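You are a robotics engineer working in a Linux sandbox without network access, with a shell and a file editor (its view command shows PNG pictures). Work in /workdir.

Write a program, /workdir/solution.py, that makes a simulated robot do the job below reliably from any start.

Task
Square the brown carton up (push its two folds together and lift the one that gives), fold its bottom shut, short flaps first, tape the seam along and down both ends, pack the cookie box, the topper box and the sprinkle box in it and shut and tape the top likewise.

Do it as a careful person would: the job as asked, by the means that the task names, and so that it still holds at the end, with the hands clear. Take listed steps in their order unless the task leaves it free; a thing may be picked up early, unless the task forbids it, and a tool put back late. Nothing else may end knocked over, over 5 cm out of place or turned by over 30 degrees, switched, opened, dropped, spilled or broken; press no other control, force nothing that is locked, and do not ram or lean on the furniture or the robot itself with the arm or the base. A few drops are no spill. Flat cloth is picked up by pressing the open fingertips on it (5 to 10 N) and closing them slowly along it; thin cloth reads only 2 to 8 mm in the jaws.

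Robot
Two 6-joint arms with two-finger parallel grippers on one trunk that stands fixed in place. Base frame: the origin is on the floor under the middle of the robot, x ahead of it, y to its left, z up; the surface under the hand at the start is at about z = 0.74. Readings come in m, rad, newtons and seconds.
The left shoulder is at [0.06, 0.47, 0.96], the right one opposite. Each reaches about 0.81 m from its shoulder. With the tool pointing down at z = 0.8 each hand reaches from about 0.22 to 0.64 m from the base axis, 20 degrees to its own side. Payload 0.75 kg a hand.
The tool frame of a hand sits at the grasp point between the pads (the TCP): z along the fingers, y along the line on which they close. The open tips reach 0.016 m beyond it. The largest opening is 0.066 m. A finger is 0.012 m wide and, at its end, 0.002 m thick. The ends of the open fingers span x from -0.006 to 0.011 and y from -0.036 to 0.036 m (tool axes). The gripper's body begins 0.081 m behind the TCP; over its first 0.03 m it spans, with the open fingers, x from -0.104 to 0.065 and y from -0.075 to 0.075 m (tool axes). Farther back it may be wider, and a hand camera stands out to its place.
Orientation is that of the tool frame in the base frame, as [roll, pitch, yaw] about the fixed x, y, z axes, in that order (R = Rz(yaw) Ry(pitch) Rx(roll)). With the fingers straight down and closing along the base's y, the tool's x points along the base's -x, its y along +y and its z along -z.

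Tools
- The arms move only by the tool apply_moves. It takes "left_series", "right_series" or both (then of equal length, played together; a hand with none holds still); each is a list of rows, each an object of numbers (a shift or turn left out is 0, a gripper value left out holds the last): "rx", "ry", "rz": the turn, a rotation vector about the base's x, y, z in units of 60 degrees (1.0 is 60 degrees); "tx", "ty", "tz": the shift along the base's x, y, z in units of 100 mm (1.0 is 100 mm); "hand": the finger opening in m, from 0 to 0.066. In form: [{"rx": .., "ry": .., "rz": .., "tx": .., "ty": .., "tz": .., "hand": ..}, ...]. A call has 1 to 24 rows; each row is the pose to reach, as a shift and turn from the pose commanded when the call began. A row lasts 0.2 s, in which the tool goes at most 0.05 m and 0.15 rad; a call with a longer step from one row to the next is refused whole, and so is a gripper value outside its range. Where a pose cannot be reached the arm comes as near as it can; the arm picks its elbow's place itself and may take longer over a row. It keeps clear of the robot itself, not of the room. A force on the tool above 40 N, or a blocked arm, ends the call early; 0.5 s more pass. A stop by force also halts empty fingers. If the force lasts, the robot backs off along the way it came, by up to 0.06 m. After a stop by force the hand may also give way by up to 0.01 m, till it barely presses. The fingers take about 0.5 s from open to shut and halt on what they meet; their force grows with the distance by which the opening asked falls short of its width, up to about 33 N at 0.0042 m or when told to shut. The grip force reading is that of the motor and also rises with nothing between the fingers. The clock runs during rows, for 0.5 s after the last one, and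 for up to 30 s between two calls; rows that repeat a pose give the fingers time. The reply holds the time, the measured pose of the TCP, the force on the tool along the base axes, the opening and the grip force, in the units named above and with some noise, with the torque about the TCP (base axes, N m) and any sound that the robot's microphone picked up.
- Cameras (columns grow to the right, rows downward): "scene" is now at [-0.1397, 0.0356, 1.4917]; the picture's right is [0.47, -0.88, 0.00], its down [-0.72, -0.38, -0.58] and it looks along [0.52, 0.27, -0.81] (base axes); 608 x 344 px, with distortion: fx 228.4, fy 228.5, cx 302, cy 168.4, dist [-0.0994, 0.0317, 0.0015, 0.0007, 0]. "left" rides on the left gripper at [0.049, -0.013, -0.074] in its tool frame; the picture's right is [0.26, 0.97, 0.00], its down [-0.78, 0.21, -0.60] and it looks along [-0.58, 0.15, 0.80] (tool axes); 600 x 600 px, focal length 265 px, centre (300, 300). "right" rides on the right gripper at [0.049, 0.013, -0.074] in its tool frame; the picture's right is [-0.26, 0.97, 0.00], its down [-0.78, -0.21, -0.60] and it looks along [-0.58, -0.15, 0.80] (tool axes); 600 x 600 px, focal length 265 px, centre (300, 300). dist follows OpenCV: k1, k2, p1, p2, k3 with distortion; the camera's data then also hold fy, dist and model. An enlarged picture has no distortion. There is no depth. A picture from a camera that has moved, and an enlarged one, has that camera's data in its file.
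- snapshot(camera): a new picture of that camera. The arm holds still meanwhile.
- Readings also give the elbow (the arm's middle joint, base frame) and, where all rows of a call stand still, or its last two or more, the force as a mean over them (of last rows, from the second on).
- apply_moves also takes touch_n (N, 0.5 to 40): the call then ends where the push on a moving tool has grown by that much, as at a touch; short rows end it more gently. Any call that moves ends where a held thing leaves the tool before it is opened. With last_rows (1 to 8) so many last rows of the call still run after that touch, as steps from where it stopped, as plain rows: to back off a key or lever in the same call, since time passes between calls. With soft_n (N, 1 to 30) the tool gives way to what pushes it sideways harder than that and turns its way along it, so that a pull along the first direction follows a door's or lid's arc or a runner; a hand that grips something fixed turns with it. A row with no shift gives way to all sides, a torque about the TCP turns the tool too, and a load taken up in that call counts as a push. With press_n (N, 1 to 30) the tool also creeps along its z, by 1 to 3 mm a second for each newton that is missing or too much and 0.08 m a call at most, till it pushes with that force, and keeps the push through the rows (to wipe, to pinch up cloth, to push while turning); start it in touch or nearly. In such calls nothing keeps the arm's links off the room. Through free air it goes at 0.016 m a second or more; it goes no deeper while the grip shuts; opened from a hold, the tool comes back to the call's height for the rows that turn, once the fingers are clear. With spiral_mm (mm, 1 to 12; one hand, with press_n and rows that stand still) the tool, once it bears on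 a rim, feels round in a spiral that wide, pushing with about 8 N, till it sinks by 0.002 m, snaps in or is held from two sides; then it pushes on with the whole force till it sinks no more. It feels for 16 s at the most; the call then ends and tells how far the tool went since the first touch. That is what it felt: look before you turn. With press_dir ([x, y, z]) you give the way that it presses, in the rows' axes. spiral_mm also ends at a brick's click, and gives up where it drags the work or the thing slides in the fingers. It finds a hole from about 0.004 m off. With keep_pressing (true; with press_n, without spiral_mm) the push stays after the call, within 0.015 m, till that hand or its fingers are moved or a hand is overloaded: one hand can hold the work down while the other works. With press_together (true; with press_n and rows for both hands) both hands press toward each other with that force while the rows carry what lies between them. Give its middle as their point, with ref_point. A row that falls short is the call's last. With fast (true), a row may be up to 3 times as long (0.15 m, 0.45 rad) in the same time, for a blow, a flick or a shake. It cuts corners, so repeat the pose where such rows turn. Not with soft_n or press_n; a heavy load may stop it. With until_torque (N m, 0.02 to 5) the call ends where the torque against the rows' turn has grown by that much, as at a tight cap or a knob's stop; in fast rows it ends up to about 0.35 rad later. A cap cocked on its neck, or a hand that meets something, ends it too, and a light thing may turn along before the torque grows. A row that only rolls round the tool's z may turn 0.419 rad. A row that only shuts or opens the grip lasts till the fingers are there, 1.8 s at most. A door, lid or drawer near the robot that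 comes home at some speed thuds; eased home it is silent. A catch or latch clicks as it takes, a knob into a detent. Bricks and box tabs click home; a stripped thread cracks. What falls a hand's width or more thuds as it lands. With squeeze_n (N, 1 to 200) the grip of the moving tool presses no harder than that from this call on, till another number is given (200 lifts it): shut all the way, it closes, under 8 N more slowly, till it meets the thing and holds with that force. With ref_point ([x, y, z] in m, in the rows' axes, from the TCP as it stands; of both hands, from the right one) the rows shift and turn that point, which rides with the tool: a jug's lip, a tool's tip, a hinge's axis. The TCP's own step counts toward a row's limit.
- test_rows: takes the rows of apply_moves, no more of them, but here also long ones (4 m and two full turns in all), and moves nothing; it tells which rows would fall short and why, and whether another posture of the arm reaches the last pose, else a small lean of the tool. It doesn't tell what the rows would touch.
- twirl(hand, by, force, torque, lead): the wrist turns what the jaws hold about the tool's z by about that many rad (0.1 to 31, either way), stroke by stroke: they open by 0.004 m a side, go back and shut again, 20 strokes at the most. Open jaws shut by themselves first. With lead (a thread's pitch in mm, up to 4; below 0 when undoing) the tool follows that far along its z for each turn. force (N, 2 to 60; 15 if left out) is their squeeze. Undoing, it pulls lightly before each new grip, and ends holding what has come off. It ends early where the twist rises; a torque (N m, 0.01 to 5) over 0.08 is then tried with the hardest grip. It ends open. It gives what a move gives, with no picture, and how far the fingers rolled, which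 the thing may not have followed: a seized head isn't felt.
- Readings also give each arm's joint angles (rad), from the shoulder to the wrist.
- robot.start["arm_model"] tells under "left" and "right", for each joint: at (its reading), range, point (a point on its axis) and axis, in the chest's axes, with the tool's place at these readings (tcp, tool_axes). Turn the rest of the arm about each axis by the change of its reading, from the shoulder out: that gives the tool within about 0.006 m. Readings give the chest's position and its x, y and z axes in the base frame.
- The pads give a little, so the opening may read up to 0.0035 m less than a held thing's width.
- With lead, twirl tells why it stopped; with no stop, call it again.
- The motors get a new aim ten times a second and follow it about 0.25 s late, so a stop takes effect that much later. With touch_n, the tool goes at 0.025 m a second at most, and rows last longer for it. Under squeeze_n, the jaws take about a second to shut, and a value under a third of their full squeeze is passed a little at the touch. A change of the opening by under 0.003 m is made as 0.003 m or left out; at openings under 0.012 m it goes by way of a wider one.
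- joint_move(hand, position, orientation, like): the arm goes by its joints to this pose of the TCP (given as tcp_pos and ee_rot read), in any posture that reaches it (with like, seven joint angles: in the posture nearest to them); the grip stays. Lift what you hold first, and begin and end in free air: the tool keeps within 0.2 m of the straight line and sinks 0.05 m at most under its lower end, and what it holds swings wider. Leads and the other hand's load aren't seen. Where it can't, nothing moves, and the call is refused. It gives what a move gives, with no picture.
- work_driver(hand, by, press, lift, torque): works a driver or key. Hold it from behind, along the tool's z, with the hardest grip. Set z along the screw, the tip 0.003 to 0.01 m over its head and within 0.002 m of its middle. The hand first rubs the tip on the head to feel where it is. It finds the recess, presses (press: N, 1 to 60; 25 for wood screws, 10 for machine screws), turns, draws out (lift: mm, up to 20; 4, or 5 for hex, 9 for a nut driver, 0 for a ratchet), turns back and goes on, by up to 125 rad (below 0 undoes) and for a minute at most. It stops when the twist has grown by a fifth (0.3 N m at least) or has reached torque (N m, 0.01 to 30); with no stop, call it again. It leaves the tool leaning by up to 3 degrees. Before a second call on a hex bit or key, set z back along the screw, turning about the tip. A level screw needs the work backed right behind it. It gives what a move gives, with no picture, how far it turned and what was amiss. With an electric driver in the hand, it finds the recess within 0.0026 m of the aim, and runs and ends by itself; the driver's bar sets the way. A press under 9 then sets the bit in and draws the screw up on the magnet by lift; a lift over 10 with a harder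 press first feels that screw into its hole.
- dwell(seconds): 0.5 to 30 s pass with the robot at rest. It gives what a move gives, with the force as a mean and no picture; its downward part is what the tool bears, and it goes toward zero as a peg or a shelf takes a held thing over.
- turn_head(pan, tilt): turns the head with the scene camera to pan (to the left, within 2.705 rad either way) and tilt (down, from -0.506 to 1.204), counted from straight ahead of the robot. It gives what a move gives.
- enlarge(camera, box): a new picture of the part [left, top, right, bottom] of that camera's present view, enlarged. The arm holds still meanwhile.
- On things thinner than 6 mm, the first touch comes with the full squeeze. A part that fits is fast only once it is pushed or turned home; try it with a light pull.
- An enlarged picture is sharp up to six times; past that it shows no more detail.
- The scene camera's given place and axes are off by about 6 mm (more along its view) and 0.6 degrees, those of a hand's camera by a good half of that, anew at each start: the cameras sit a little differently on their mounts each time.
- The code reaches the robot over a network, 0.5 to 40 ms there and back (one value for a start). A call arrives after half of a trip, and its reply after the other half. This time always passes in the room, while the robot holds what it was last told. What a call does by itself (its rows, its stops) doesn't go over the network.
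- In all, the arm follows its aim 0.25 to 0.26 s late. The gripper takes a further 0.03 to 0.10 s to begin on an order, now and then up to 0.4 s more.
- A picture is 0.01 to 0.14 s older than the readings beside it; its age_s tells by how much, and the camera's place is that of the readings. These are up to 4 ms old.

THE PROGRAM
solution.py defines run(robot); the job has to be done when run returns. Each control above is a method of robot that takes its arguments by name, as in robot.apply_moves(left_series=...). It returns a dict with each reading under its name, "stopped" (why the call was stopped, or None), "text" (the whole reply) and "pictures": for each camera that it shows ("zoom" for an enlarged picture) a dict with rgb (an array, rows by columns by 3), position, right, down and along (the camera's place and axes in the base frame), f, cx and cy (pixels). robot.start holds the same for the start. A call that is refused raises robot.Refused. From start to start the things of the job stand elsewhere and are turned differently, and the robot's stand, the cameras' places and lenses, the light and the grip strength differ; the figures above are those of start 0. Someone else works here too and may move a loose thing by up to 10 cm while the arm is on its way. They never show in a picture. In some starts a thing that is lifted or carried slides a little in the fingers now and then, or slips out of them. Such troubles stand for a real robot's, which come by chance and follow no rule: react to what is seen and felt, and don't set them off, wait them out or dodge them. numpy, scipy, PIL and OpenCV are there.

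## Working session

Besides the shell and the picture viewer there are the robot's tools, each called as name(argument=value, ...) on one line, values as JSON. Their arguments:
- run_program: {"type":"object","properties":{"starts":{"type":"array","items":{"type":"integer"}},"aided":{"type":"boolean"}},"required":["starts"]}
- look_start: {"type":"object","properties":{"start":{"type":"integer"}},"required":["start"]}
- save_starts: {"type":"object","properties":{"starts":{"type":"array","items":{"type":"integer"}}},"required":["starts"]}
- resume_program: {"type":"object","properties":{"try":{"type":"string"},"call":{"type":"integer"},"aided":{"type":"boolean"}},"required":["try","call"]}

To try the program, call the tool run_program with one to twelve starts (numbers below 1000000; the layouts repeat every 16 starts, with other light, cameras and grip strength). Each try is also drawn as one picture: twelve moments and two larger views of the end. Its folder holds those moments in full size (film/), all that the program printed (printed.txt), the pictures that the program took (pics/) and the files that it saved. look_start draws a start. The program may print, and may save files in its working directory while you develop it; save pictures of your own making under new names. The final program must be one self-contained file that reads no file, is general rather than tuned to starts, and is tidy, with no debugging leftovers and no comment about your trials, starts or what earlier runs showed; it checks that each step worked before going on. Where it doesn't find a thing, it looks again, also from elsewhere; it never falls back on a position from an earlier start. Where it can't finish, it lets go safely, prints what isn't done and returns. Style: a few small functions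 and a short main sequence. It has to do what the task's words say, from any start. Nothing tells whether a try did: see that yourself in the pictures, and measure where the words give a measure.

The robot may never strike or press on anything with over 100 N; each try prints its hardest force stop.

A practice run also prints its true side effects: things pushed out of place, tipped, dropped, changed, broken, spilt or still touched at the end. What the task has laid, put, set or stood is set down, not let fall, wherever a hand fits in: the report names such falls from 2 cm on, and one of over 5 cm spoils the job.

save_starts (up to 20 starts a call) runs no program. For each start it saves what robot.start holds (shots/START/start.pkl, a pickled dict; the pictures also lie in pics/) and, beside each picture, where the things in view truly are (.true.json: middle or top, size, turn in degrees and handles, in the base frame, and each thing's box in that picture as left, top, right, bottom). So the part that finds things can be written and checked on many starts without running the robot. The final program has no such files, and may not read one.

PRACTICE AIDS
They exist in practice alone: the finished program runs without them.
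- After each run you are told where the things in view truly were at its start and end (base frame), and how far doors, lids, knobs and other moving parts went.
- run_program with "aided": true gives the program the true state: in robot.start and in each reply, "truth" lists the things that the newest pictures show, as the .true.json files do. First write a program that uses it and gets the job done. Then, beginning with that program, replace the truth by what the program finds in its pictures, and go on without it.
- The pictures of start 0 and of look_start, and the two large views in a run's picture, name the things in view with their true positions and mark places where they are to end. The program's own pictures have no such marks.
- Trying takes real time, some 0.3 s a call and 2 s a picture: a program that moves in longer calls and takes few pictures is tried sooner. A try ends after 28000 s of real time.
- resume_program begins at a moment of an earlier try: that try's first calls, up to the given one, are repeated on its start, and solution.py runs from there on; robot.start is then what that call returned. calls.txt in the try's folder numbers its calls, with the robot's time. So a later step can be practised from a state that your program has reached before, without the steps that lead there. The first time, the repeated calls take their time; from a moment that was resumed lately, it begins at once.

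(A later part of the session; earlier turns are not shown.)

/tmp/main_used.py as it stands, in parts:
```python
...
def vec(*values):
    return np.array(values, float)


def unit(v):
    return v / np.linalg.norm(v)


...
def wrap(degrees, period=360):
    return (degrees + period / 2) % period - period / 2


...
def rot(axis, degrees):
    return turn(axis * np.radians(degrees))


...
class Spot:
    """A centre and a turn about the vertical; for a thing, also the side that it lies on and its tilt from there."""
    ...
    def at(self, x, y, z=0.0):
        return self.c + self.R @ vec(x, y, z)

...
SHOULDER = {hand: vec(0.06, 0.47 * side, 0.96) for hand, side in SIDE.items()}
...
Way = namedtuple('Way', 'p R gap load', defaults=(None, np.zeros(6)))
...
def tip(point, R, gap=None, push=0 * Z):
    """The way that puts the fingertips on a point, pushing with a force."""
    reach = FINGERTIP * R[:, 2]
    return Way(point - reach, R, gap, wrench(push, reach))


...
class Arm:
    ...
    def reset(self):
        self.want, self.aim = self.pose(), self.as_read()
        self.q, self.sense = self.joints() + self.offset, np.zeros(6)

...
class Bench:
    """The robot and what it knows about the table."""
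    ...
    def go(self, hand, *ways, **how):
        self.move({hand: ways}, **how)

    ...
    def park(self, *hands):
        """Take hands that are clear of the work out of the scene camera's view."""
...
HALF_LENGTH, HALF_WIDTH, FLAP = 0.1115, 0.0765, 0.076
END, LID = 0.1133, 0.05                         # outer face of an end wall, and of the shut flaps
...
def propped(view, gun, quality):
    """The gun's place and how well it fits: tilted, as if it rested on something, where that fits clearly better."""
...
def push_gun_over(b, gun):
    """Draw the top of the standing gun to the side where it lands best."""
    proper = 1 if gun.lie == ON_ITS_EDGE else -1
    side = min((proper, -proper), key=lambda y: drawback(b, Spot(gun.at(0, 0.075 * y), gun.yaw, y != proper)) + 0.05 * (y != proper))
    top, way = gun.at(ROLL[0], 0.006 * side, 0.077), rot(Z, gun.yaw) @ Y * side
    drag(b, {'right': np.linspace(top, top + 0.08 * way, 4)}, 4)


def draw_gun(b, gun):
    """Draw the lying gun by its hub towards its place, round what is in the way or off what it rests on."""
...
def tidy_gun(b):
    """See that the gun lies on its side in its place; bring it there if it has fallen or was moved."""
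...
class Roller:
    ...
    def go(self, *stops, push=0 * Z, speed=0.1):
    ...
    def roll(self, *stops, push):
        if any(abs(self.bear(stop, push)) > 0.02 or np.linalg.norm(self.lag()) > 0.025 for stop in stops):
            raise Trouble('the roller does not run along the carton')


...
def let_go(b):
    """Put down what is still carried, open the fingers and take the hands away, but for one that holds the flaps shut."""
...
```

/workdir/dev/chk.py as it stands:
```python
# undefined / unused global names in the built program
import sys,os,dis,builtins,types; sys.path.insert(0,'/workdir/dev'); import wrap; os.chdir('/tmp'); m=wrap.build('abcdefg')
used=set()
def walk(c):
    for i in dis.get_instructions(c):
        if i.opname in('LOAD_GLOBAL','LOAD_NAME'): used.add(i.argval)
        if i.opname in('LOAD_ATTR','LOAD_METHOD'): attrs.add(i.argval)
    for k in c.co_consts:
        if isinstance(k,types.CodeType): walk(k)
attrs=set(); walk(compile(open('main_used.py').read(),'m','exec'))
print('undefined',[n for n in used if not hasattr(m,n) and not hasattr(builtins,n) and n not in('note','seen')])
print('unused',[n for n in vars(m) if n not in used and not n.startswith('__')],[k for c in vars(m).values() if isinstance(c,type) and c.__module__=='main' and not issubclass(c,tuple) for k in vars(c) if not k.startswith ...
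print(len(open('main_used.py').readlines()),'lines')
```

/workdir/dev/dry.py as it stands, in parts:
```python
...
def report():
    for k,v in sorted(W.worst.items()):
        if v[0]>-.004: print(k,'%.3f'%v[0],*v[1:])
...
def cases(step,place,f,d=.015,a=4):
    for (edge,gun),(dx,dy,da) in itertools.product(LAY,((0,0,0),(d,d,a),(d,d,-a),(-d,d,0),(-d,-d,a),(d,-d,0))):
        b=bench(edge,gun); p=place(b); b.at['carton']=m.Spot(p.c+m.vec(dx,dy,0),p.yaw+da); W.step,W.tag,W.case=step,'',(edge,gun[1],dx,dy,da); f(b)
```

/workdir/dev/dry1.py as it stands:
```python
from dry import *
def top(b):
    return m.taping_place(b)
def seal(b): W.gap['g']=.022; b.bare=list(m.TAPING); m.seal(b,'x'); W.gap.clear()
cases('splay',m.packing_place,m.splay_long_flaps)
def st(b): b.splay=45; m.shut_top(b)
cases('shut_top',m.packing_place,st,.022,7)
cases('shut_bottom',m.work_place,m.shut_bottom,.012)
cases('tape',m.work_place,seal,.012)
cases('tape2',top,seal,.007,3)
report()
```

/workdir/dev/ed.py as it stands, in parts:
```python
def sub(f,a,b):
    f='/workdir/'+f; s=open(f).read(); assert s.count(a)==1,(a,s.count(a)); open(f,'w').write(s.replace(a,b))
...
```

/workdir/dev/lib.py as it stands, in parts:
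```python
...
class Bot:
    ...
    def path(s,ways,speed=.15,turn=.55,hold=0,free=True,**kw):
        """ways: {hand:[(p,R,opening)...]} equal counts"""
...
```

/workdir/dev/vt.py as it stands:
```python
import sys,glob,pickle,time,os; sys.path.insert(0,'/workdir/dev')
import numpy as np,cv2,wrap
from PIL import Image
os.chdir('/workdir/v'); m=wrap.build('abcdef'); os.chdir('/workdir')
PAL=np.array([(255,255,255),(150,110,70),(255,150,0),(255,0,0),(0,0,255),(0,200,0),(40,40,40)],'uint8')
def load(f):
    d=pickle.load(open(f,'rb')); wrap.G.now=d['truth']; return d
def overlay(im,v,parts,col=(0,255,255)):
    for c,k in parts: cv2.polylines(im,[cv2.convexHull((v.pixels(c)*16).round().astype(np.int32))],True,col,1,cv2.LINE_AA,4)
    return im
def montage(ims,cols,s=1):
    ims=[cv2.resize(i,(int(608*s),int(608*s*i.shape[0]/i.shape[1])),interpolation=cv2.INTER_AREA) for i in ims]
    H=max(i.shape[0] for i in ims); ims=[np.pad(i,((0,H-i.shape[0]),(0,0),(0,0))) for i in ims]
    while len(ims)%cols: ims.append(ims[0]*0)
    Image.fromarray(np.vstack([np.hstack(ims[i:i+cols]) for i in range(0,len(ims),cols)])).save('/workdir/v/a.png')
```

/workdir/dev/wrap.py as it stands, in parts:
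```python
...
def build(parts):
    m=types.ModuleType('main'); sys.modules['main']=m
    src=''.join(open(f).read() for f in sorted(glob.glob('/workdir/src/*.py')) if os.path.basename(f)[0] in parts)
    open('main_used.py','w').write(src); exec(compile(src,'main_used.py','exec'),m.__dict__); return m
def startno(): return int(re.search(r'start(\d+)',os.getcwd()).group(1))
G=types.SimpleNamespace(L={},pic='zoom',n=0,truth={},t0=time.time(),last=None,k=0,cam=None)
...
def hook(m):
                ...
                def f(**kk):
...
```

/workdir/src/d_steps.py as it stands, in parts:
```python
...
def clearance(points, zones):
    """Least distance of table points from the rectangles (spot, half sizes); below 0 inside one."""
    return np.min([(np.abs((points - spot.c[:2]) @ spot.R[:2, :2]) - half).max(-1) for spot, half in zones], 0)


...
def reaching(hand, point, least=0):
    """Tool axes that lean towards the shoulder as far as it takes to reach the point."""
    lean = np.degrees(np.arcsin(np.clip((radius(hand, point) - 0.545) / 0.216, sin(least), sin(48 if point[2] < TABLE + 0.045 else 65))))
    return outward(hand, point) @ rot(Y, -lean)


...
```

```bash
cd /workdir; rm -rf src_077; cp -r src src_077; cat dev/ed.py; cat > /tmp/e.py <<'EOF'
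from ed import sub
sub('a_core', """        self.splay = 0              # how far the long top flaps stand outwards
""", """        self.splay = 0              # how far the long top flaps stand outwards
        self.pushes = 0             # how often the gun was pushed as one that stands
""")
sub('c_see', "kinds = range(len(lies) if known else 1)", "kinds = range(len(lies))[:1 if not known else 2 if b.pushes > 2 else None]")
sub('c_see', "spot, quality = propped(view, spot, quality)", "spot, quality = propped(view, spot, quality, kinds)")
sub('c_see', "def propped(view, gun, quality):", "def propped(view, gun, quality, kinds):")
sub('c_see', "for lie in range(len(lies)) for yaw in (0, -30, 30)]\n    values", "for lie in kinds for yaw in (0, -30, 30)]\n    values")
sub('d_steps', '''def drag(b, tracks, press):''', '''def off_carton(b, hand, point):
    """The lean towards the shoulder that keeps the gripper off the carton when its fingers are at the point."""
    if 'carton' not in b.at:
        return 0
    places = np.array([point, point + 0.1 * unit(SHOULDER[hand] - point)])[:, :2]
    here, behind = clearance(places, [(b.at['carton'], vec(END, HALF_WIDTH))])
    return 30 * (here < min(0.13, behind))


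def drag(b, tracks, press):''')
sub('d_steps', "R = reaching(hand, point, 20 * (len(tracks) - 1))", "R = reaching(hand, point, 20 if len(tracks) > 1 else off_carton(b, hand, tracks[hand][0]))")
sub('e_tape', '''    """Draw the top of the standing gun to the side where it lands best."""''',
 '''    """Tip the standing gun to the side where it lands best: by turns with a pull on its top and a push against its roll."""''')
sub('e_tape', '''    drag(b, {'right': np.linspace(top, top + 0.08 * way, 4)}, 4)
''', '''    b.pushes += 1
    if b.pushes % 2:
        drag(b, {'right': np.linspace(top, top + 0.08 * way, 4)}, 6)
    else:
        points = [top + along * way + up * Z for along, up in ((-0.06, 0.09), (-0.06, -0.017), (0.04, -0.017), (0.03, 0.1))]
        b.go('right', *[tip(point, reaching('right', point, off_carton(b, 'right', points[0])), 0) for point in points], speed=0.1)
''')
sub('e_tape', '''    by_carton = clearance(end[:2], [(b.at['carton'], vec(END, HALF_WIDTH))]) < 0.12
    grasp = Way(end, reaching('right', end, 25 * by_carton) @ rot(Z, -twist))''', '''    grasp = Way(end, reaching('right', end, off_carton(b, 'right', end)) @ rot(Z, -twist))''')
sub('e_tape', "    lift_failed = b.tries in (2, 4)\n", "    lift_failed, b.pushes = b.tries in (2, 4), 0\n")
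EOF
cd dev; PYTHONPATH=. python /tmp/e.py; python chk.py; python dry1.py | tail -5; grep -n "propped\|pushes" ../src/*; sed -n 1,200p wrap.py | head -120
```

```text
def sub(f,a,b):
    f='/workdir/'+f; s=open(f).read(); assert s.count(a)==1,(a,s.count(a)); open(f,'w').write(s.replace(a,b))
def cut(f,a,b,new):
    """replace from the start of a up to (not including) b"""
    f='/workdir/'+f; s=open(f).read(); assert s.count(a)==1,(a,s.count(a)); i=s.index(a); j=s.index(b,i+1) if b else len(s); open(f,'w').write(s[:i]+new+s[j:])
undefined []
unused ['JOINT_RANGE', 'run'] []
1907 lines
('tape', 'r wrist') 0.005 sighted (0.3, -0.333, 0.012, 0.012, 4) [ 0.695 -0.09   0.951]
('tape2', 'r limit') 0.083 sighted (0.29, -0.21, 0.007, 0.007, 3) [ 0.75  -0.165  0.877]
('tape2', 'r rail') -0.001 bear (0.216, -0.208, -0.007, 0.007, 0) [0.276 0.219 0.867]
('tape2', 'r railtable') 0.004 bear (0.212, -0.276, 0.007, 0.007, -3) [0.322 0.206 0.848]
('tape2', 'r wrist') 0.008 sighted (0.29, -0.21, 0.007, 0.007, -3) [0.289 0.264 0.93 ]
../src/c_see.py:271:                spot, quality = propped(view, spot, quality)
../src/c_see.py:276:def propped(view, gun, quality):
"""dev wrapper: builds the program from src/, with truth stubs, checkpoints and logs"""
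import os,re,glob,pickle,time,types,sys,json,traceback
import numpy as np
np.set_printoptions(precision=3,suppress=True,linewidth=170)
def build(parts):
    m=types.ModuleType('main'); sys.modules['main']=m
    src=''.join(open(f).read() for f in sorted(glob.glob('/workdir/src/*.py')) if os.path.basename(f)[0] in parts)
    open('main_used.py','w').write(src); exec(compile(src,'main_used.py','exec'),m.__dict__); return m
def startno(): return int(re.search(r'start(\d+)',os.getcwd()).group(1))
G=types.SimpleNamespace(L={},pic='zoom',n=0,truth={},t0=time.time(),last=None,k=0,cam=None)
def T(): return G.truth
def hook(m):
    orig=m.Bench.call
    def call(b,tool,**k):
        class R:
            def __getattr__(s,name):
                def f(**kk):
                    r=getattr(real,name)(**kk); G.n+=1; G.last=r if 'clock' in r else G.last
                    if 'truth' in r:
                        G.now={t['name'].replace('brown carton','c'):t for t in r['truth']}; G.truth.update(G.now)
                    odd={a:v for a,v in r.items() if not a.startswith(('left_','right_','chest','head')) and a not in('truth','pictures','stopped','text','clock') and 'allow a turn' not in a and 'stop' not in a}
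                    if odd.get('heard') in('rip',): odd.pop('heard')
                    if (odd or r['stopped']) and name not in('enlarge','snapshot'): print('  !!',G.n,str(r['stopped'])[:120],str(odd)[:260])
                    if name in('enlarge','snapshot'):
                        G.pic,pic=list(r['pictures'].items())[0]
                        pickle.dump(dict(pic=pic,truth=G.now if 'truth' in r else {},tag=G.tag,read={a:v for a,v in G.last.items() if a.startswith(('left_','right_'))},args=kk,mount={k:v.copy() for k,v in b.mount.items()},off={h:a.offset.copy() for h,a in b.arm.items()},at={n:(x.c,x.yaw) for n,x in b.at.items()}),open(f'see/{G.n:03d}_{G.tag}_{G.pic[0]}.pkl','wb'))
                    return r
                return f
        real=b.robot; b.robot=R()
        try: return orig(b,tool,**k)
        finally: b.robot=real
    lead=m.Arm.lead
    def lead2(a,way,q=None):
        r=lead(a,way,q); q=a.q; w=np.linalg.norm(way.p-m.WRIST*way.R[:,2]-m.SHOULDER[a.hand]); ey=.47-.3059*np.sin(q[1]+.1974)*np.sin(q[0])
        bad='elbow %.3f'%ey if a.hand=='left' and ey>.53 else 'wrist %.3f'%w if w>.585 else 'limit %s'%q if min((q-m.JOINT_RANGE[:,0]).min(),(m.JOINT_RANGE[:,1]-q).min())<.02 else 'sing %s'%q if abs(q[4])<.2 else None
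        if bad and G.warn!=(G.n,a.hand): G.warn=G.n,a.hand; print('  ??',G.n+1,a.hand,bad,way.p)
        return r
    m.Arm.lead=lead2; G.warn=0
    m.Bench.call=call; G.tag='x'; G.now={}
    m.note=lambda b,tag,*a: note(m,b,tag,*a); m.seen=lambda b,*a: seen(m,b,*a)
def cframe():
    """centre and axes (right->left wall, front->back, bottom->top)"""
    from scipy.spatial.transform import Rotation as Rot
    A=np.array; mm=[];t=[]; N=G.now; th=90
    for k in('left','right','back'):
        if f'c {k} wall' in N: th=N[f'c {k} wall']['now']; th=180-th if k=='back' else th
    d=A([-np.cos(np.radians(th)),np.sin(np.radians(th)),0])
    W={'front':-.0765*d,'back':.0765*d,'left':A([.1115,0,0]),'right':A([-.1115,0,0])}
    for k,p in W.items():
        for e,s in(('bottom',-1),('top',1)):
            f=N.get(f'c {k} {e} flap')
            if f: mm.append(p+A([0,0,s*(.048 if k in('front','back') else .0445)])); t.append(f['pivot'])
        f=N.get(f'c {k} wall')
        if f: mm.append(p); t.append(f['centre'])
    if len(t)<3: return None
    mm=A(mm);t=A(t); r,e=Rot.align_vectors(t-t.mean(0),mm-mm.mean(0))
    return t.mean(0)-r.apply(mm.mean(0)),r.as_matrix(),th
def true_gun(m,b):
    from scipy.spatial.transform import Rotation as Rot
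    t=G.truth['red tape gun']; R=b.arm['right'].pose().R; c=np.array(t['centre']); v=c-t['handles'][0]
    return c,Rot.align_vectors([m.unit(v),-R[:,1]],[m.unit(m.vec(.0934,.017,0)),m.Y],weights=[1,1])[0].as_matrix()
def note(m,b,tag,extra=''):
    o=f'[{G.n} {G.last["clock"]:.0f}s] {tag}:'
    o+=' '+' '.join(sorted(k[2].upper()*(k[2:6]=='back')+k[2]*(k[2:6]!='back')+k.split()[2][0]+'%.0f'%t['now'] for k,t in G.now.items() if 'now' in t and abs(t['now'])>.7))
    f=cframe()
    if f: o+=f' c={np.round(f[0]*1000).astype(int)} y{(m.heading(f[1][:,1])+45)%180-135:.0f} t{np.degrees(np.arccos(min(1,abs(f[1][2,2])))):.0f}'
    for h,a in b.arm.items():
        if abs(a.want.p[1])<.399 or a.want.p[2]<1.03: o+=f' {h[0]}{np.round(a.lag()*1000).astype(int)}w{a.gap()*1000:.0f}'
    if tag in('astride','gripped'):
        for n in m.BOXES:
            for h,a in b.arm.items():
                if n in G.now and np.linalg.norm(a.pose().p-G.now[n]['centre'])<.05: o+=f" {n[:3]}{np.round((G.now[n]['centre']-a.pose().p)@a.pose().R*1000,1)}"
    if tag in('over','set down','upright','far free') and f:
        k=true_carton(m,b.at['carton'])
        for n in m.BOXES:
            if n in G.now: p=(np.array(G.now[n]['centre'])-k.c)@k.R*1000; o+=f' {n[:3]}{np.round(p).astype(int)}' if abs(p[1])<80 else ''
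    if hasattr(extra,'stop') and 'red tape gun' not in G.truth: r=extra; extra=''; o=f'[{G.n}] {tag} {np.round(r.stop*(1000,1000,1)).astype(int)} lag{np.round(r.lag()*1000).astype(int)} sh{np.round(r.shift*1000).astype(int)} {b.heard[:9]}'
    if hasattr(extra,'stop'):
        r=extra; c,G_=true_gun(m,b); f=cframe(); r.carton=b.at['carton']; k=true_carton(m,r.carton); p=(c+G_@m.ROLLER-k.c)@k.R*1000; a=b.arm['right']; tq=np.dot(a.reading['right_wrist_torque'],k.R[:,1])
        o=f'[{G.n}] {tag} {np.round(r.stop*(1000,1000,1)).astype(int)} true{np.round(p).astype(int)} cant{np.round(np.degrees(G_[:,2]@k.R)[[0,2]]).astype(int)} lag{np.round(r.lag()*1000).astype(int)} sh{np.round(r.shift*1000).astype(int)}{r.aside*1000:+.0f} Tq{tq:.2f} w{a.gap()*1000:.1f} c{np.round((k.c-r.carton.c)*1000).astype(int)}{k.yaw-r.carton.yaw:.0f} {b.heard[:9]} g{np.round((np.array(G.truth['red tape gun']['handles'][0])-a.pose().p)@a.pose().R*1000).astype(int)}'; extra=''
    print(re.sub(r'\[ +','[',re.sub(' +',' ',o)),extra)
def true_carton(m,old):
    f=cframe()
    if f is None: return old
    return m.Spot(f[0],old.yaw+m.wrap(m.heading(f[1][:,0])-old.yaw,180))
def zoom(m,b,P,half,tag):
    G.tag=tag
    if G.cam is None: G.cam=b.call('snapshot',camera='scene')['pictures']['scene']
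    c=G.cam; d=P-c['position']; z=d@c['along']; x,y=d@c['right']/z,d@c['down']/z; r2=x*x+y*y; g=1+c['dist'][0]*r2+c['dist'][1]*r2*r2
    u,v=c['cx']+c['f']*x*g,c['cy']+c['f']*y*g; h=half*c['f']/z; H,W=c['rgb'].shape[:2]; w=h*W/H
    return b.call('enlarge',camera='scene',box=[int(max(0,u-w)),int(max(0,v-h)),int(min(W,u+w)),int(min(H,v+h))])
def wrist(m,b,h,tag): G.tag=tag; return b.call('snapshot',camera=h)
def true_flat(m):
    i=G.truth['c inside']; a=i['yaw']; c=m.vec(*i['top'])+m.rot(m.Z,a+90)@m.vec(.0415,-.075,0); return m.Spot(m.vec(c[0],c[1],.74),a+90)
def seen(m,b,name,v,q):
    I=lambda x:str(np.round(np.array(x)*1000).astype(int)); t=G.truth; o=None
    if name=='calibration': o='cam%s%s L%s R%s miss%s'%(np.degrees(v[:3]).round(1),I(v[3:6]),np.degrees(v[6:11]).round(1),np.degrees(v[12:17]).round(1),I([np.linalg.norm(x) for x in q]))
    elif name=='tip': o=I(v)
    elif name=='tilt':
        if q<.03: return
        o='%s %+.2f'%(np.round(v*(1e3,1e3,1,1,1,1)).astype(int),q)
    elif name=='roll': o='%.1f q%.2f'%(v,q)
    elif name=='tape': o=str(np.round(v*100).astype(int))
    elif name=='inside': o='%.3f'%v
    elif name=='roller':
        o='%s %.0f %.0f q%.2f'%(I(v[:2]),v[2],v[3],q)
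        if 'red tape gun' in t: c,G_=true_gun(m,b); o='err%s '%I((np.append(v[:2],0)-c-G_@m.ROLLER)[:2]@b.at['carton'].R[:2,:2])+o[o.index(']')+1:]
    elif name=='carton':
        f=cframe(); o='%s %s %.0f skew%.0f fl%.0f,%.0f q%.2f'%(v.state,I(v.spot.c[:2]),v.spot.yaw,v.skew,*v.flaps,q)
        if f: o+=' err%s%.1f'%(I((v.spot.c-f[0])[:2]),m.wrap(v.spot.yaw-m.heading(f[1][:,0] if v.state!='on end' else f[1][:,1]),90))
    else:
        o='%s%.0f%s q%.2f'%(I(v[:2]),v[2],['','B','E','K'][v[3]],q)
        if t:
            k=true_flat(m) if name=='flat' else t['red tape gun' if name=='gun' else name]; k=k if name=='flat' else m.Spot(k['centre'],k['yaw'])
            e=m.vec(*v[:2])-k.c[:2]; a=m.wrap(v[2]-k.yaw,360 if name=='gun' else 180); o+=' err%s%.1f'%(I(e@k.R[:2,:2]),a)
            old=G.L.get(name); G.L[name]=k
            if old and old.near(k,.002,1) and G.pic=='zoom' and np.linalg.norm(e)<.01 and abs(a)<5 and q>.75: return
    print(re.sub(r'\[ +','[',re.sub(' +',' ',f'  see[{G.n}] {name[:6]}{"" if G.pic=="zoom" else "@"+G.pic} {o}')))
    if name=='carton' and G.now: note(m,b,v.state)
def play(robot,m,steps,stop=None):Traceback (most recent call last):
  File "/tmp/e.py", line 2, in <module>
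    sub('a_core', """        self.splay = 0              # how far the long top flaps stand outwards
    ~~~^^^^^^^^^^^^^^^^^^^^^^^^^^^^^^^^^^^^^^^^^^^^^^^^^^^^^^^^^^^^^^^^^^^^^^^^^^^^^^^^^^^^^^^^^^^^^
    """, """        self.splay = 0              # how far the long top flaps stand outwards
    ^^^^^^^^^^^^^^^^^^^^^^^^^^^^^^^^^^^^^^^^^^^^^^^^^^^^^^^^^^^^^^^^^^^^^^^^^^^^^^^^^^^^^^^
            self.pushes = 0             # how often the gun was pushed as one that stands
            ^^^^^^^^^^^^^^^^^^^^^^^^^^^^^^^^^^^^^^^^^^^^^^^^^^^^^^^^^^^^^^^^^^^^^^^^^^^^^
    """)
    ^^^^
  File "/workdir/dev/ed.py", line 2, in sub
    f='/workdir/'+f; s=open(f).read(); assert s.count(a)==1,(a,s.count(a)); open(f,'w').write(s.replace(a,b))
                       ~~~~^^^
FileNotFoundError: [Errno 2] No such file or directory: '/workdir/a_core'
```

```bash
cd /workdir; sed -i -E "s/^sub\('([a-z_]+)'/sub('src\/\1.py'/" /tmp/e.py; cd dev; PYTHONPATH=. python /tmp/e.py; python chk.py; grep -n "propped\|pushes" ../src/*; sed -n '/^def play/,$p' wrap.py; cat build.py; grep -n "^1[0-3][0-9] \|^15[0-9] " ../runs/077_start74/calls.txt | head -5; head -3 ../runs/077_start74/calls.txt
```

```text
undefined []
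unused ['JOINT_RANGE', 'run'] []
1921 lines
../src/a_core.py:238:        self.pushes = 0             # how often the gun was pushed as one that stands
../src/c_see.py:261:    kinds = range(len(lies))[:1 if not known else 2 if b.pushes > 2 else None]
../src/c_see.py:271:                spot, quality = propped(view, spot, quality, kinds)
../src/c_see.py:276:def propped(view, gun, quality, kinds):
../src/e_tape.py:61:    b.pushes += 1
../src/e_tape.py:62:    if b.pushes % 2:
../src/e_tape.py:116:    lift_failed, b.pushes = b.tries in (2, 4), 0
def play(robot,m,steps,stop=None):
    os.makedirs('st',exist_ok=True); os.makedirs('see',exist_ok=True); out=sys.stdout; sys.stdout=open('log.txt','w',buffering=1)
    b=m.Bench(robot); G.last=robot.start; first=0
    G.now={t['name'].replace('brown carton','c'):t for t in robot.start.get('truth',[])}; G.truth.update(G.now)
    key=lambda r:(round(r['clock'],1),tuple(np.round(r['left_tcp_pos'],2)),tuple(np.round(r['right_tcp_pos'],2)))
    if robot.start['clock']>0:
        best=None
        for f in sorted(glob.glob(f'/workdir/runs/*_start{startno()}/st/*.ck')):
            if os.getcwd() in f: continue
            d=pickle.load(open(f,'rb'))
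            e=abs(d['key'][0]-robot.start['clock'])+20*np.abs(np.subtract(d['key'][1:],key(robot.start)[1:])).sum()
            if best is None or e<=best[0]: best=e,f,d
        e,f,d=best; print('resumed',f[14:],'%.2f'%e)
        b.__dict__.update(d['b']); G.n=d['n']; G.truth={**d['truth'],**G.now}; G.cam=d['cam']
        for a in b.arm.values(): a.reading=robot.start
        first=[s[0] for s in steps].index(d['next']) if d['next'] in [s[0] for s in steps] else 0
    def save(name):
        st={k:v for k,v in b.__dict__.items() if k not in('robot','put_down')}
        for a in b.arm.values(): a.reading={k:v for k,v in a.reading.items() if k not in('pictures','truth','text')}
        r=st.get('r')
        if r: r.b=None
        pickle.dump(dict(b=st,n=G.n,truth=G.truth,cam=G.cam,next=name,key=key(G.last)),open(f'st/{G.n:03d}_{name}.ck','wb'))
    for name,f in steps[first:]:
        save(name); G.tag=name
        if name==stop: print('stop before',name,'call',G.n); break
        print(f'== {name} call {G.n} t={G.last["clock"]:.0f} rt={time.time()-G.t0:.0f}')
        try: f(b)
        except Exception as e:
            print('FAILED',name,repr(e)[:200],[f'{x.name}:{x.lineno}' for x in traceback.extract_tb(e.__traceback__)][1:5]); note(m,b,'fail')
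            try: G.tag='fail'; m.scene_view(b,m.vec(.4,.03,.82),.22)
            except Exception: pass
            break
    sys.stdout=out; L=open('log.txt').read().splitlines(); print('\n'.join([l[:110] for l in L if l.startswith(('FAIL','stop b','Trouble','Not done'))][-2:]),'rt',int(time.time()-G.t0))
    return b
"""writes the final self-contained file"""
import glob,re,sys,ast
src=''.join(open(f).read() for f in sorted(glob.glob('/workdir/src/*.py')))
out=[l for l in src.split('\n') if not re.match(r'\s*(note|seen)\(',l)]
s='\n'.join(out)
s=re.sub(r'JOINT_RANGE = .*\n.*\n','',s)
ast.parse(s)
open(sys.argv[1] if len(sys.argv)>1 else '/workdir/solution.py','w').write(s); print(len(s.split('\n')),'lines')
100:100 182.4 s apply_moves
101:101 182.4 s enlarge
102:102 186.2 s apply_moves
103:103 187.3 s apply_moves
104:104 189.9 s apply_moves
1 1.7 s turn_head
2 1.7 s snapshot
3 4.3 s apply_moves
```

```bash
cd /workdir; cat > dev/sol_res.py <<'EOF'
import sys; sys.path.insert(0,'/workdir/dev')
import wrap,warnings,time,glob,pickle,os,numpy as np
warnings.filterwarnings('ignore')
def run(robot):
    m=wrap.build('abcdefg'); wrap.hook(m); G=wrap.G
    os.makedirs('see',exist_ok=True); out=sys.stdout; sys.stdout=open('log.txt','w',buffering=1)
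    for n in('push_gun_over','draw_gun','lay_gun_home'):
        def w(b,g,f=getattr(m,n),n=n): print('ACT',n); f(b,g)
        setattr(m,n,w)
    b=m.Bench(robot); d=pickle.load(open(glob.glob(f'/workdir/runs/077_start{wrap.startno()}/st/*_drop.ck')[0],'rb'))
    b.__dict__.update(d['b']); G.last=robot.start; G.truth=d['truth']; G.cam=d['cam']
    for a in b.arm.values(): a.reading=robot.start; a.reset()
    try:
        b.tries=1; m.let_go(b); m.tidy_gun(b); ok=True
    except Exception as e: ok=repr(e)
    T=G.truth; print('RESULT',ok,'rt',int(time.time()-G.t0),T['red tape gun']['centre'],T['red tape gun']['yaw'],T['sprinkle box']['centre'])
    sys.stdout=out; print('\n'.join(l[:120] for l in open('log.txt').read().splitlines() if 'ACT' in l or 'gun [' in l or 'RESULT' in l or '!!' in l))
EOF
cp dev/sol_res.py solution.py; sed -n 110,116p runs/077_start77/calls.txt; sed -n 130,136p runs/077_start74/calls.txt; sed -n 149,155p runs/077_start80/calls.txt
```

```text
110 213.8 s apply_moves
111 214.5 s apply_moves
112 218.2 s joint_move
113 218.2 s enlarge
114 219.6 s apply_moves
115 219.6 s enlarge
116 231.8 s enlarge
130 235.0 s apply_moves
131 235.9 s apply_moves
132 239.1 s joint_move
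133 239.2 s enlarge
134 240.5 s apply_moves
135 240.5 s enlarge
136 249.6 s enlarge
149 284.4 s apply_moves
150 285.1 s apply_moves
151 289.0 s joint_move
152 289.0 s enlarge
153 290.2 s apply_moves
154 290.2 s enlarge
155 301.6 s enlarge
```

resume_program(try="077_start77", call=114, aided=true)

```text
start 77: the program ran to its end; ended at 324 s after 51 calls; force stops 0; side effects: order carton back bottom is still touched; order carton front bottom is still touched; picture: runs/078_start77/film.png
truly, at the start (base frame, m): brown carton middle [0.324, 0.243, 0.742], turned -80.0 degrees; cookie box middle [0.449, 0.414, 0.759], turned 170.0 degrees; brown carton inside top [0.282, 0.236, 0.818], turned -80.0 degrees; topper box middle [0.596, 0.278, 0.757], turned 12.0 degrees; sprinkle box middle [0.572, -0.066, 0.758], turned -8.0 degrees; brown carton back bottom flap middle [0.265, 0.08, 0.751], turned to 0.0 degrees (shut 90.0, open 0.0); brown carton back wall middle [0.35, 0.096, 0.751], turned to 178.0 degrees (shut 90.0, open 0.0); brown carton back top flap middle [0.435, 0.111, 0.751], turned to 0.0 degrees (shut 90.0, open 0.0); brown carton left top flap middle [0.399, 0.292, 0.748], turned to 0.0 degrees (shut 90.0, open 0.0); brown carton left wall middle [0.317, 0.278, 0.748], turned to 2.0 degrees (shut 90.0, open 0.0); brown carton front bottom flap middle [0.239, 0.228, 0.742], turned to 0.0 degrees (shut 90.0, open 0.0); brown carton front top flap middle [0.409, 0.258, 0.742], turned to 0.0 degrees (shut 90.0, open 0.0); brown carton left bottom flap middle [0.236, 0.263, 0.748], turned to 0.0 degrees (shut 90.0, open 0.0); red tape gun middle [0.412, -0.208, 0.769], turned 0.0 degrees
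truly, at the end (base frame, m): brown carton middle [0.341, -0.034, 0.864], turned -29.0 degrees; cookie box middle [0.521, 0.413, 0.759], turned 171.0 degrees; topper box middle [0.598, 0.278, 0.757], turned 10.0 degrees; sprinkle box middle [0.584, -0.107, 0.758], turned -95.0 degrees; brown carton left bottom flap middle [0.314, 0.069, 0.904], turned to 95.9 degrees (shut 90.0, open 0.0); brown carton left wall middle [0.281, 0.088, 0.864], turned to 89.5 degrees (shut 90.0, open 0.0); brown carton front bottom flap middle [0.359, 0.0, 0.912], turned to 90.7 degrees (shut 90.0, open 0.0); brown carton back bottom flap middle [0.398, 0.067, 0.912], turned to 90.6 degrees (shut 90.0, open 0.0); brown carton back wall middle [0.416, 0.1, 0.864], turned to 90.5 degrees (shut 90.0, open 0.0); brown carton left top flap middle [0.281, 0.088, 0.781], turned to -0.0 degrees (shut 90.0, open 0.0); brown carton right bottom flap middle [0.443, -0.002, 0.905], turned to 95.1 degrees (shut 90.0, open 0.0); brown carton front top flap middle [0.34, -0.035, 0.778], turned to -1.6 degrees (shut 90.0, open 0.0); brown carton back top flap middle [0.415, 0.098, 0.778], turned to 3.3 degrees (shut 90.0, open 0.0); brown carton right wall middle [0.476, -0.021, 0.864], turned to 89.5 degrees (shut 90.0, open 0.0); brown carton right top flap middle [0.476, -0.021, 0.781], turned to 0.0 degrees (shut 90.0, open 0.0); small dropper bottle middle [0.308, -0.429, 0.773], turned -115.0 degrees
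truly, parts that move: brown carton back bottom flap turns from 90 (shut) to 0 (open) degrees: 0 at the start, -0.1 to 90.6 on the way, 90.6 at the end; brown carton back wall turns from 90 (shut) to 0 (open) degrees: 178 at the start, 45 to 178 on the way, 90.5 at the end; brown carton back top flap turns from 90 (shut) to 0 (open) degrees: 0 at the start, -1.8 to 6 on the way, 3.3 at the end; brown carton left top flap turns from 90 (shut) to 0 (open) degrees: 0 at the start, 0 to 0 on the way, -0 at the end; brown carton left wall turns from 90 (shut) to 0 (open) degrees: 2 at the start, 2 to 135 on the way, 89.5 at the end; brown carton front bottom flap turns from 90 (shut) to 0 (open) degrees: 0 at the start, -0.7 to 90.7 on the way, 90.7 at the end; brown carton front top flap turns from 90 (shut) to 0 (open) degrees: 0 at the start, -3.7 to 3.5 on the way, -1.6 at the end; brown carton left bottom flap turns from 90 (shut) to 0 (open) degrees: 0 at the start, -1.3 to 155.4 on the way, 95.9 at the end
 see[6] gun [431 -165]-18 q0.69 err[19 43]-18.1
 see[6] gun [480 -136]229 q0.97 err[68 72]-130.5
ACT draw_gun
 see[14] gun [508 -29]-159 q-0.00 err[-232 -14]-31.6
ACT draw_gun
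 see[22] gun [443 -185]-122 q0.96 err[5 2]4.5
ACT draw_gun
 see[30] gun [402 -226]-126 q0.95 err[6 3]2.6
ACT lay_gun_home
 see[43] gun [449 -274]-21 q0.89 err[8 -2]-0.1
ACT draw_gun
 see[51] gun [441 -247]60 q0.65 err[39 -28]72.4
RESULT True rt 647 [0.408, -0.212, 0.769] -12.0 [0.584, -0.107, 0.758]
```

```bash
cd /workdir; ls runs | tail -2; cut -c1-140 runs/078_start77/log.txt | head -50; cat dev/dry1.py | head -60; cat /tmp/q6.py
```

```text
077_start87
078_start77
 see[6] gun [431 -165]-18 q0.69 err[19 43]-18.1
 see[6] gun [480 -136]229 q0.97 err[68 72]-130.5
 see[7] sprink [539 -163]23 q0.33 err[59 -40]-62.1
ACT draw_gun
[9 240s] pressed: Bb90 Bt3 Bw90 fb91 lb94 lw90 rb95 rw90 c=[375 28 864] y-32 t0 l[0 -1 0]w60 r[-1 0 -5]w0 
  ?? 10 right sing [ 0.652  0.397  2.039 -0.001  0.183  0.001] [ 0.43  -0.188  0.812]
[10 243s] drawn: Bb90 Bt3 Bw90 fb91 lb94 lw90 rb95 c=[375 28 864] y-32 t0 l[0 -1 0]w60 r[-2 -3 -5]w0 
  ?? 11 right sing [ 0.612  0.168  2.454  0.    -0.004 -0.   ] [ 0.353 -0.264  0.812]
 see[14] gun [508 -29]-159 q-0.00 err[-232 -14]-31.6
ACT draw_gun
[17 261s] pressed: Bb90 Bt3 Bw89 fb91 lb94 lw91 rb95 c=[375 28 864] y-32 t0 l[0 -2 0]w60 r[1 2 -5]w0 
[18 263s] drawn: Bb90 Bt3 Bw89 fb91 lb94 lw91 rb95 rw91 c=[375 28 864] y-32 t0 l[0 -2 0]w60 r[-2 -5 -6]w0 
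 see[22] gun [443 -185]-122 q0.96 err[5 2]4.5
ACT draw_gun
  ?? 24 right sing [ 0.614  0.283  2.141 -0.     0.194  0.   ] [ 0.418 -0.217  0.832]
  ?? 25 right sing [ 0.614  0.31   2.145 -0.     0.163  0.   ] [ 0.418 -0.217  0.822]
[25 272s] pressed: Bb90 Bt3 Bw89 fb91 lb94 lw91 rb95 rw91 c=[375 28 864] y-32 t0 l[0 -2 0]w60 r[-1 2 -4]w0 
  ?? 26 right sing [ 0.614  0.337  2.149 -0.     0.132  0.   ] [ 0.418 -0.217  0.812]
[26 274s] drawn: Bb90 Bt3 Bw89 fb91 lb94 lw91 rb95 c=[375 28 864] y-32 t0 l[0 -2 0]w60 r[1 -1 -1]w0 
  ?? 27 right sing [ 0.583  0.192  2.411  0.     0.014 -0.   ] [ 0.369 -0.266  0.812]
 see[30] gun [402 -226]-126 q0.95 err[6 3]2.6
ACT lay_gun_home
[35 291s] end gripped: Bb91 Bt4 Bw90 fb91 ft-2 lb96 lw90 rb95 rw90 c=[379 34 864] y-29 t0 l[-2 -4 0]w59 r[4 -5 3]w23 
[37 301s] hung: Bb91 Bt4 Bw90 fb91 ft-2 lb96 lw90 rb95 rw90 c=[379 34 864] y-29 t0 l[-2 -4 -1]w59 r[4 -7 11]w22 
[39 309s] laid: Bb91 Bt4 Bw90 fb91 ft-2 lb96 lw90 rb95 c=[378 34 864] y-29 t0 l[-2 -4 0]w59 r[1 -1 -6]w24 
 see[43] gun [449 -274]-21 q0.89 err[8 -2]-0.1
ACT draw_gun
[46 318s] pressed: Bb91 Bt3 Bw90 fb91 ft-2 lb96 lw90 rb95 rw90 c=[378 34 864] y-29 t0 l[-2 -4 0]w59 r[3 2 -2]w0 
[47 319s] drawn: Bb91 Bt3 Bw90 fb91 ft-2 lb96 lw90 rb95 rw90 c=[378 33 864] y-29 t0 l[-2 -3 0]w59 r[0 -1 -2]w0 
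 see[51] gun [441 -247]60 q0.65 err[39 -28]72.4
RESULT True rt 647 [0.408, -0.212, 0.769] -12.0 [0.584, -0.107, 0.758]
from dry import *
def top(b):
    return m.taping_place(b)
def seal(b): W.gap['g']=.022; b.bare=list(m.TAPING); m.seal(b,'x'); W.gap.clear()
cases('splay',m.packing_place,m.splay_long_flaps)
def st(b): b.splay=45; m.shut_top(b)
cases('shut_top',m.packing_place,st,.022,7)
cases('shut_bottom',m.work_place,m.shut_bottom,.012)
cases('tape',m.work_place,seal,.012)
cases('tape2',top,seal,.007,3)
report()
import sys,re,types; sys.path.insert(0,'/workdir/dev')
from vt import *
from multiprocessing import Pool
class Done(Exception): pass
def job(f):
    d=load(f); v=m.View(d['pic'],d['mount']['scene']); out=[]; im=d['pic']['rgb'].copy()
    at={k:m.Spot(*x) for k,x in d['at'].items()}
    home=m.Spot(*load(sorted(glob.glob(os.path.dirname(f)+'/*open_z.pkl'))[0])['at']['gun'])
    b=types.SimpleNamespace(at=at,right_end=-.45,gun_home=home,tries=0,edge=.25,splay=0)
    m.seen=m.note=lambda *a:0
    m.scene_view=lambda *a:m.View(d['pic'],d['mount']['scene'])
    def find(b,n,first=None):
        s=m.match(b,m.scene_view(),n)
        if not s: out.append('NONE'); raise Done
        b.at[n]=s; return s
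    m.find=find
    def drag(b,tr,p):
        t=tr['right']; out.append(sys._getframe(1).f_code.co_name+str(np.round(t[[0,-1]]*1000).astype(int).tolist())); px=v.pixels(t[[0,-1]]).astype(int); cv2.arrowedLine(im,tuple(map(int,px[0])),tuple(map(int,px[1])),(0,0,255),3); raise Done
    m.drag=drag
    def lay(b,g): out.append('lay '+str(np.round(m.on_gun(g,m.HANDLE_END),3))); cv2.circle(im,tuple(map(int,v.pixels(m.on_gun(g,m.HANDLE_END))[0])),8,(0,0,255),3); raise Done
    m.lay_gun_home=lay
    try: m.tidy_gun(b); out.append('home')
    except Done: pass
    g=b.at['gun']; overlay(im,v,m.placed(m.gun_parts(0),home.c,home.R),(0,200,0))
    return f'{f[5:16]} {f.split("/")[-1][:4]} lie{g.lie} tilt{g.tilt:.0f} box{np.round(b.at.get("sprinkle box",g).c[:2],2)} {out}',im
fs=[g for a in sys.argv[1:] for k in a.split(':')[1].split(',') for g in glob.glob('runs/%s/see/%s*z.pkl'%(a.split(':')[0],k))]
R=Pool(2).map(job,fs)
for o,_ in R: print(o)
montage([r[1] for r in R],4,.6)
```

```bash
cd /workdir/dev; cat dry.py | head -70
```

```text
"""kinematic dry run of steps over a range of places: worst wrist reach, elbow, joint limits, keep-out"""
import sys,os,types,itertools; sys.path.insert(0,'/workdir/dev')
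import numpy as np,wrap
os.chdir('/tmp'); m=wrap.build('abcdefg'); np.set_printoptions(precision=3,suppress=True,linewidth=170)
JR=np.array([[-3.054, 3.054], [-1.815, 1.2217], [0.035, 3.107],[-3.054, 3.054], [-1.8326, 2.199], [-3.054, 3.054]])
m.note=lambda b,t,*a: setattr(W,'tag',t); m.seen=lambda *a:None
W=types.SimpleNamespace(worst={},tag='',case=None,gap={})
def rec(k,v,way):
    key=(W.step,k)
    if v>W.worst.get(key,(-9,))[0]: W.worst[key]=(v,W.tag,W.case,way.p)
lead=m.Arm.lead
def lead2(a,way,q=None):
    r=lead(a,way,q); q=a.q; h=a.hand[0]; wr=way.p-m.WRIST*way.R[:,2]
    rec(h+' wrist',np.linalg.norm(wr-m.SHOULDER[a.hand])-.585,way)
    if h=='l': rec('l elbow',.47-.3059*np.sin(q[1]+.1974)*np.sin(q[0])-.53,way)
    rec(h+' limit',.03-min((q-JR[:,0]).min(),(JR[:,1]-q).min()),way); rec(h+' sing',.2-abs(q[4]),way)
    wr=r.p-m.WRIST*r.R[:,2]; rec(h+' wristlow',np.interp(wr[0],(.17,.19,.21,.23,.26),(.865,.85,.835,.825,.7))-wr[2],way)
    for s in(-1,1):
        p=r.p+r.R@m.vec(0,s*.075,-.097); rec(h+' rail',min(.2-p[0],.83-p[2]),way); rec(h+' railtable',.79-(way.p+way.R@m.vec(0,s*.075,-.097))[2],way)
    return r
m.Arm.lead=lead2; m.Arm.pose=lambda a:a.want; m.Arm.gap=lambda a:W.gap.get('g',.003)
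m.Bench.call=lambda b,*a,**k:{}; m.Bench.expect_near=lambda *a:None
def reset(a):
    a.want=a.aim=m.Way(m.vec(.3,.4*m.SIDE[a.hand],1.04),m.DOWN); a.q=m.inverse(a.hand,a.want.p,a.want.R)[0]; a.sense=np.zeros(6)
m.Arm.reset=reset
def bench(edge,gun):
    b=m.Bench(types.SimpleNamespace(start={})); b.edge=edge; b.gun_home=b.at['gun']=m.Spot(m.vec(gun[0],gun[1],.769),gun[2]); b.gun_out=False; b.rips=9; return b
def report():
    for k,v in sorted(W.worst.items()):
        if v[0]>-.004: print(k,'%.3f'%v[0],*v[1:])
m.find_carton=lambda b,*s:m.Sight(s[0],b.at['carton'],0,(-b.splay,-b.splay),1)
m.bring=lambda b,g,d,a,*s:m.find_carton(b,*s)
m.find=lambda b,n:b.at[n]; m.close_look=lambda b,h,n:b.at[n]; m.seen_inside=lambda *a:True; m.scene_view=m.hand_view=lambda *a:None; m.shows_tape=lambda *a:True; m.carton_in=lambda v,c:c
m.find_roller=lambda b,p,G:(p+b.at['carton'].R@m.vec(.009*(G[2,0]>-.5),0,0),G)
def feel(r,push,gap): r.stop[:2]+=gap*m.unit(push)[::2]; r.go(r.stop,push=push)
m.Roller.feel=feel
LAY=[(.212,(.415,-.276,-1)),(.3,(.54,-.333,7)),(.24,(.539,-.26,26)),(.216,(.412,-.208,0)),(.29,(.45,-.21,10))]
def cases(step,place,f,d=.015,a=4):
    for (edge,gun),(dx,dy,da) in itertools.product(LAY,((0,0,0),(d,d,a),(d,d,-a),(-d,d,0),(-d,-d,a),(d,-d,0))):
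        b=bench(edge,gun); p=place(b); b.at['carton']=m.Spot(p.c+m.vec(dx,dy,0),p.yaw+da); W.step,W.tag,W.case=step,'',(edge,gun[1],dx,dy,da); f(b)
```

```bash
cd /workdir/dev; cat > dry_push.py <<'EOF'
from dry import *
def push(b):
    for lie in (2,3):
        for c,yaw in (((.5,-.17),-120),((.65,-.2),167),((.45,-.3),10),((.55,-.4),70)):
            g=m.Spot(m.vec(*c,.769),yaw,lie); b.at['gun']=g
            for k in range(2): m.push_gun_over(b,g); b.park('right')
            m.draw_gun(b,m.Spot(g.c,yaw,lie-2)); b.park('right')
cases('push',m.work_place,push,.012)
report()
EOF
timeout 500 python dry_push.py; python build.py; cd ..; python -c "
import ast;ast.parse(open('solution.py').read())"; python -m pyflakes solution.py 2>/dev/null | head; cp solution.py final_079.py; grep -n "note(\|seen(" solution.py
```

```text
('push', 'r sing') 0.198 pressed (0.212, -0.276, 0, 0, 0) [ 0.377 -0.301  0.812]
1870 lines
```

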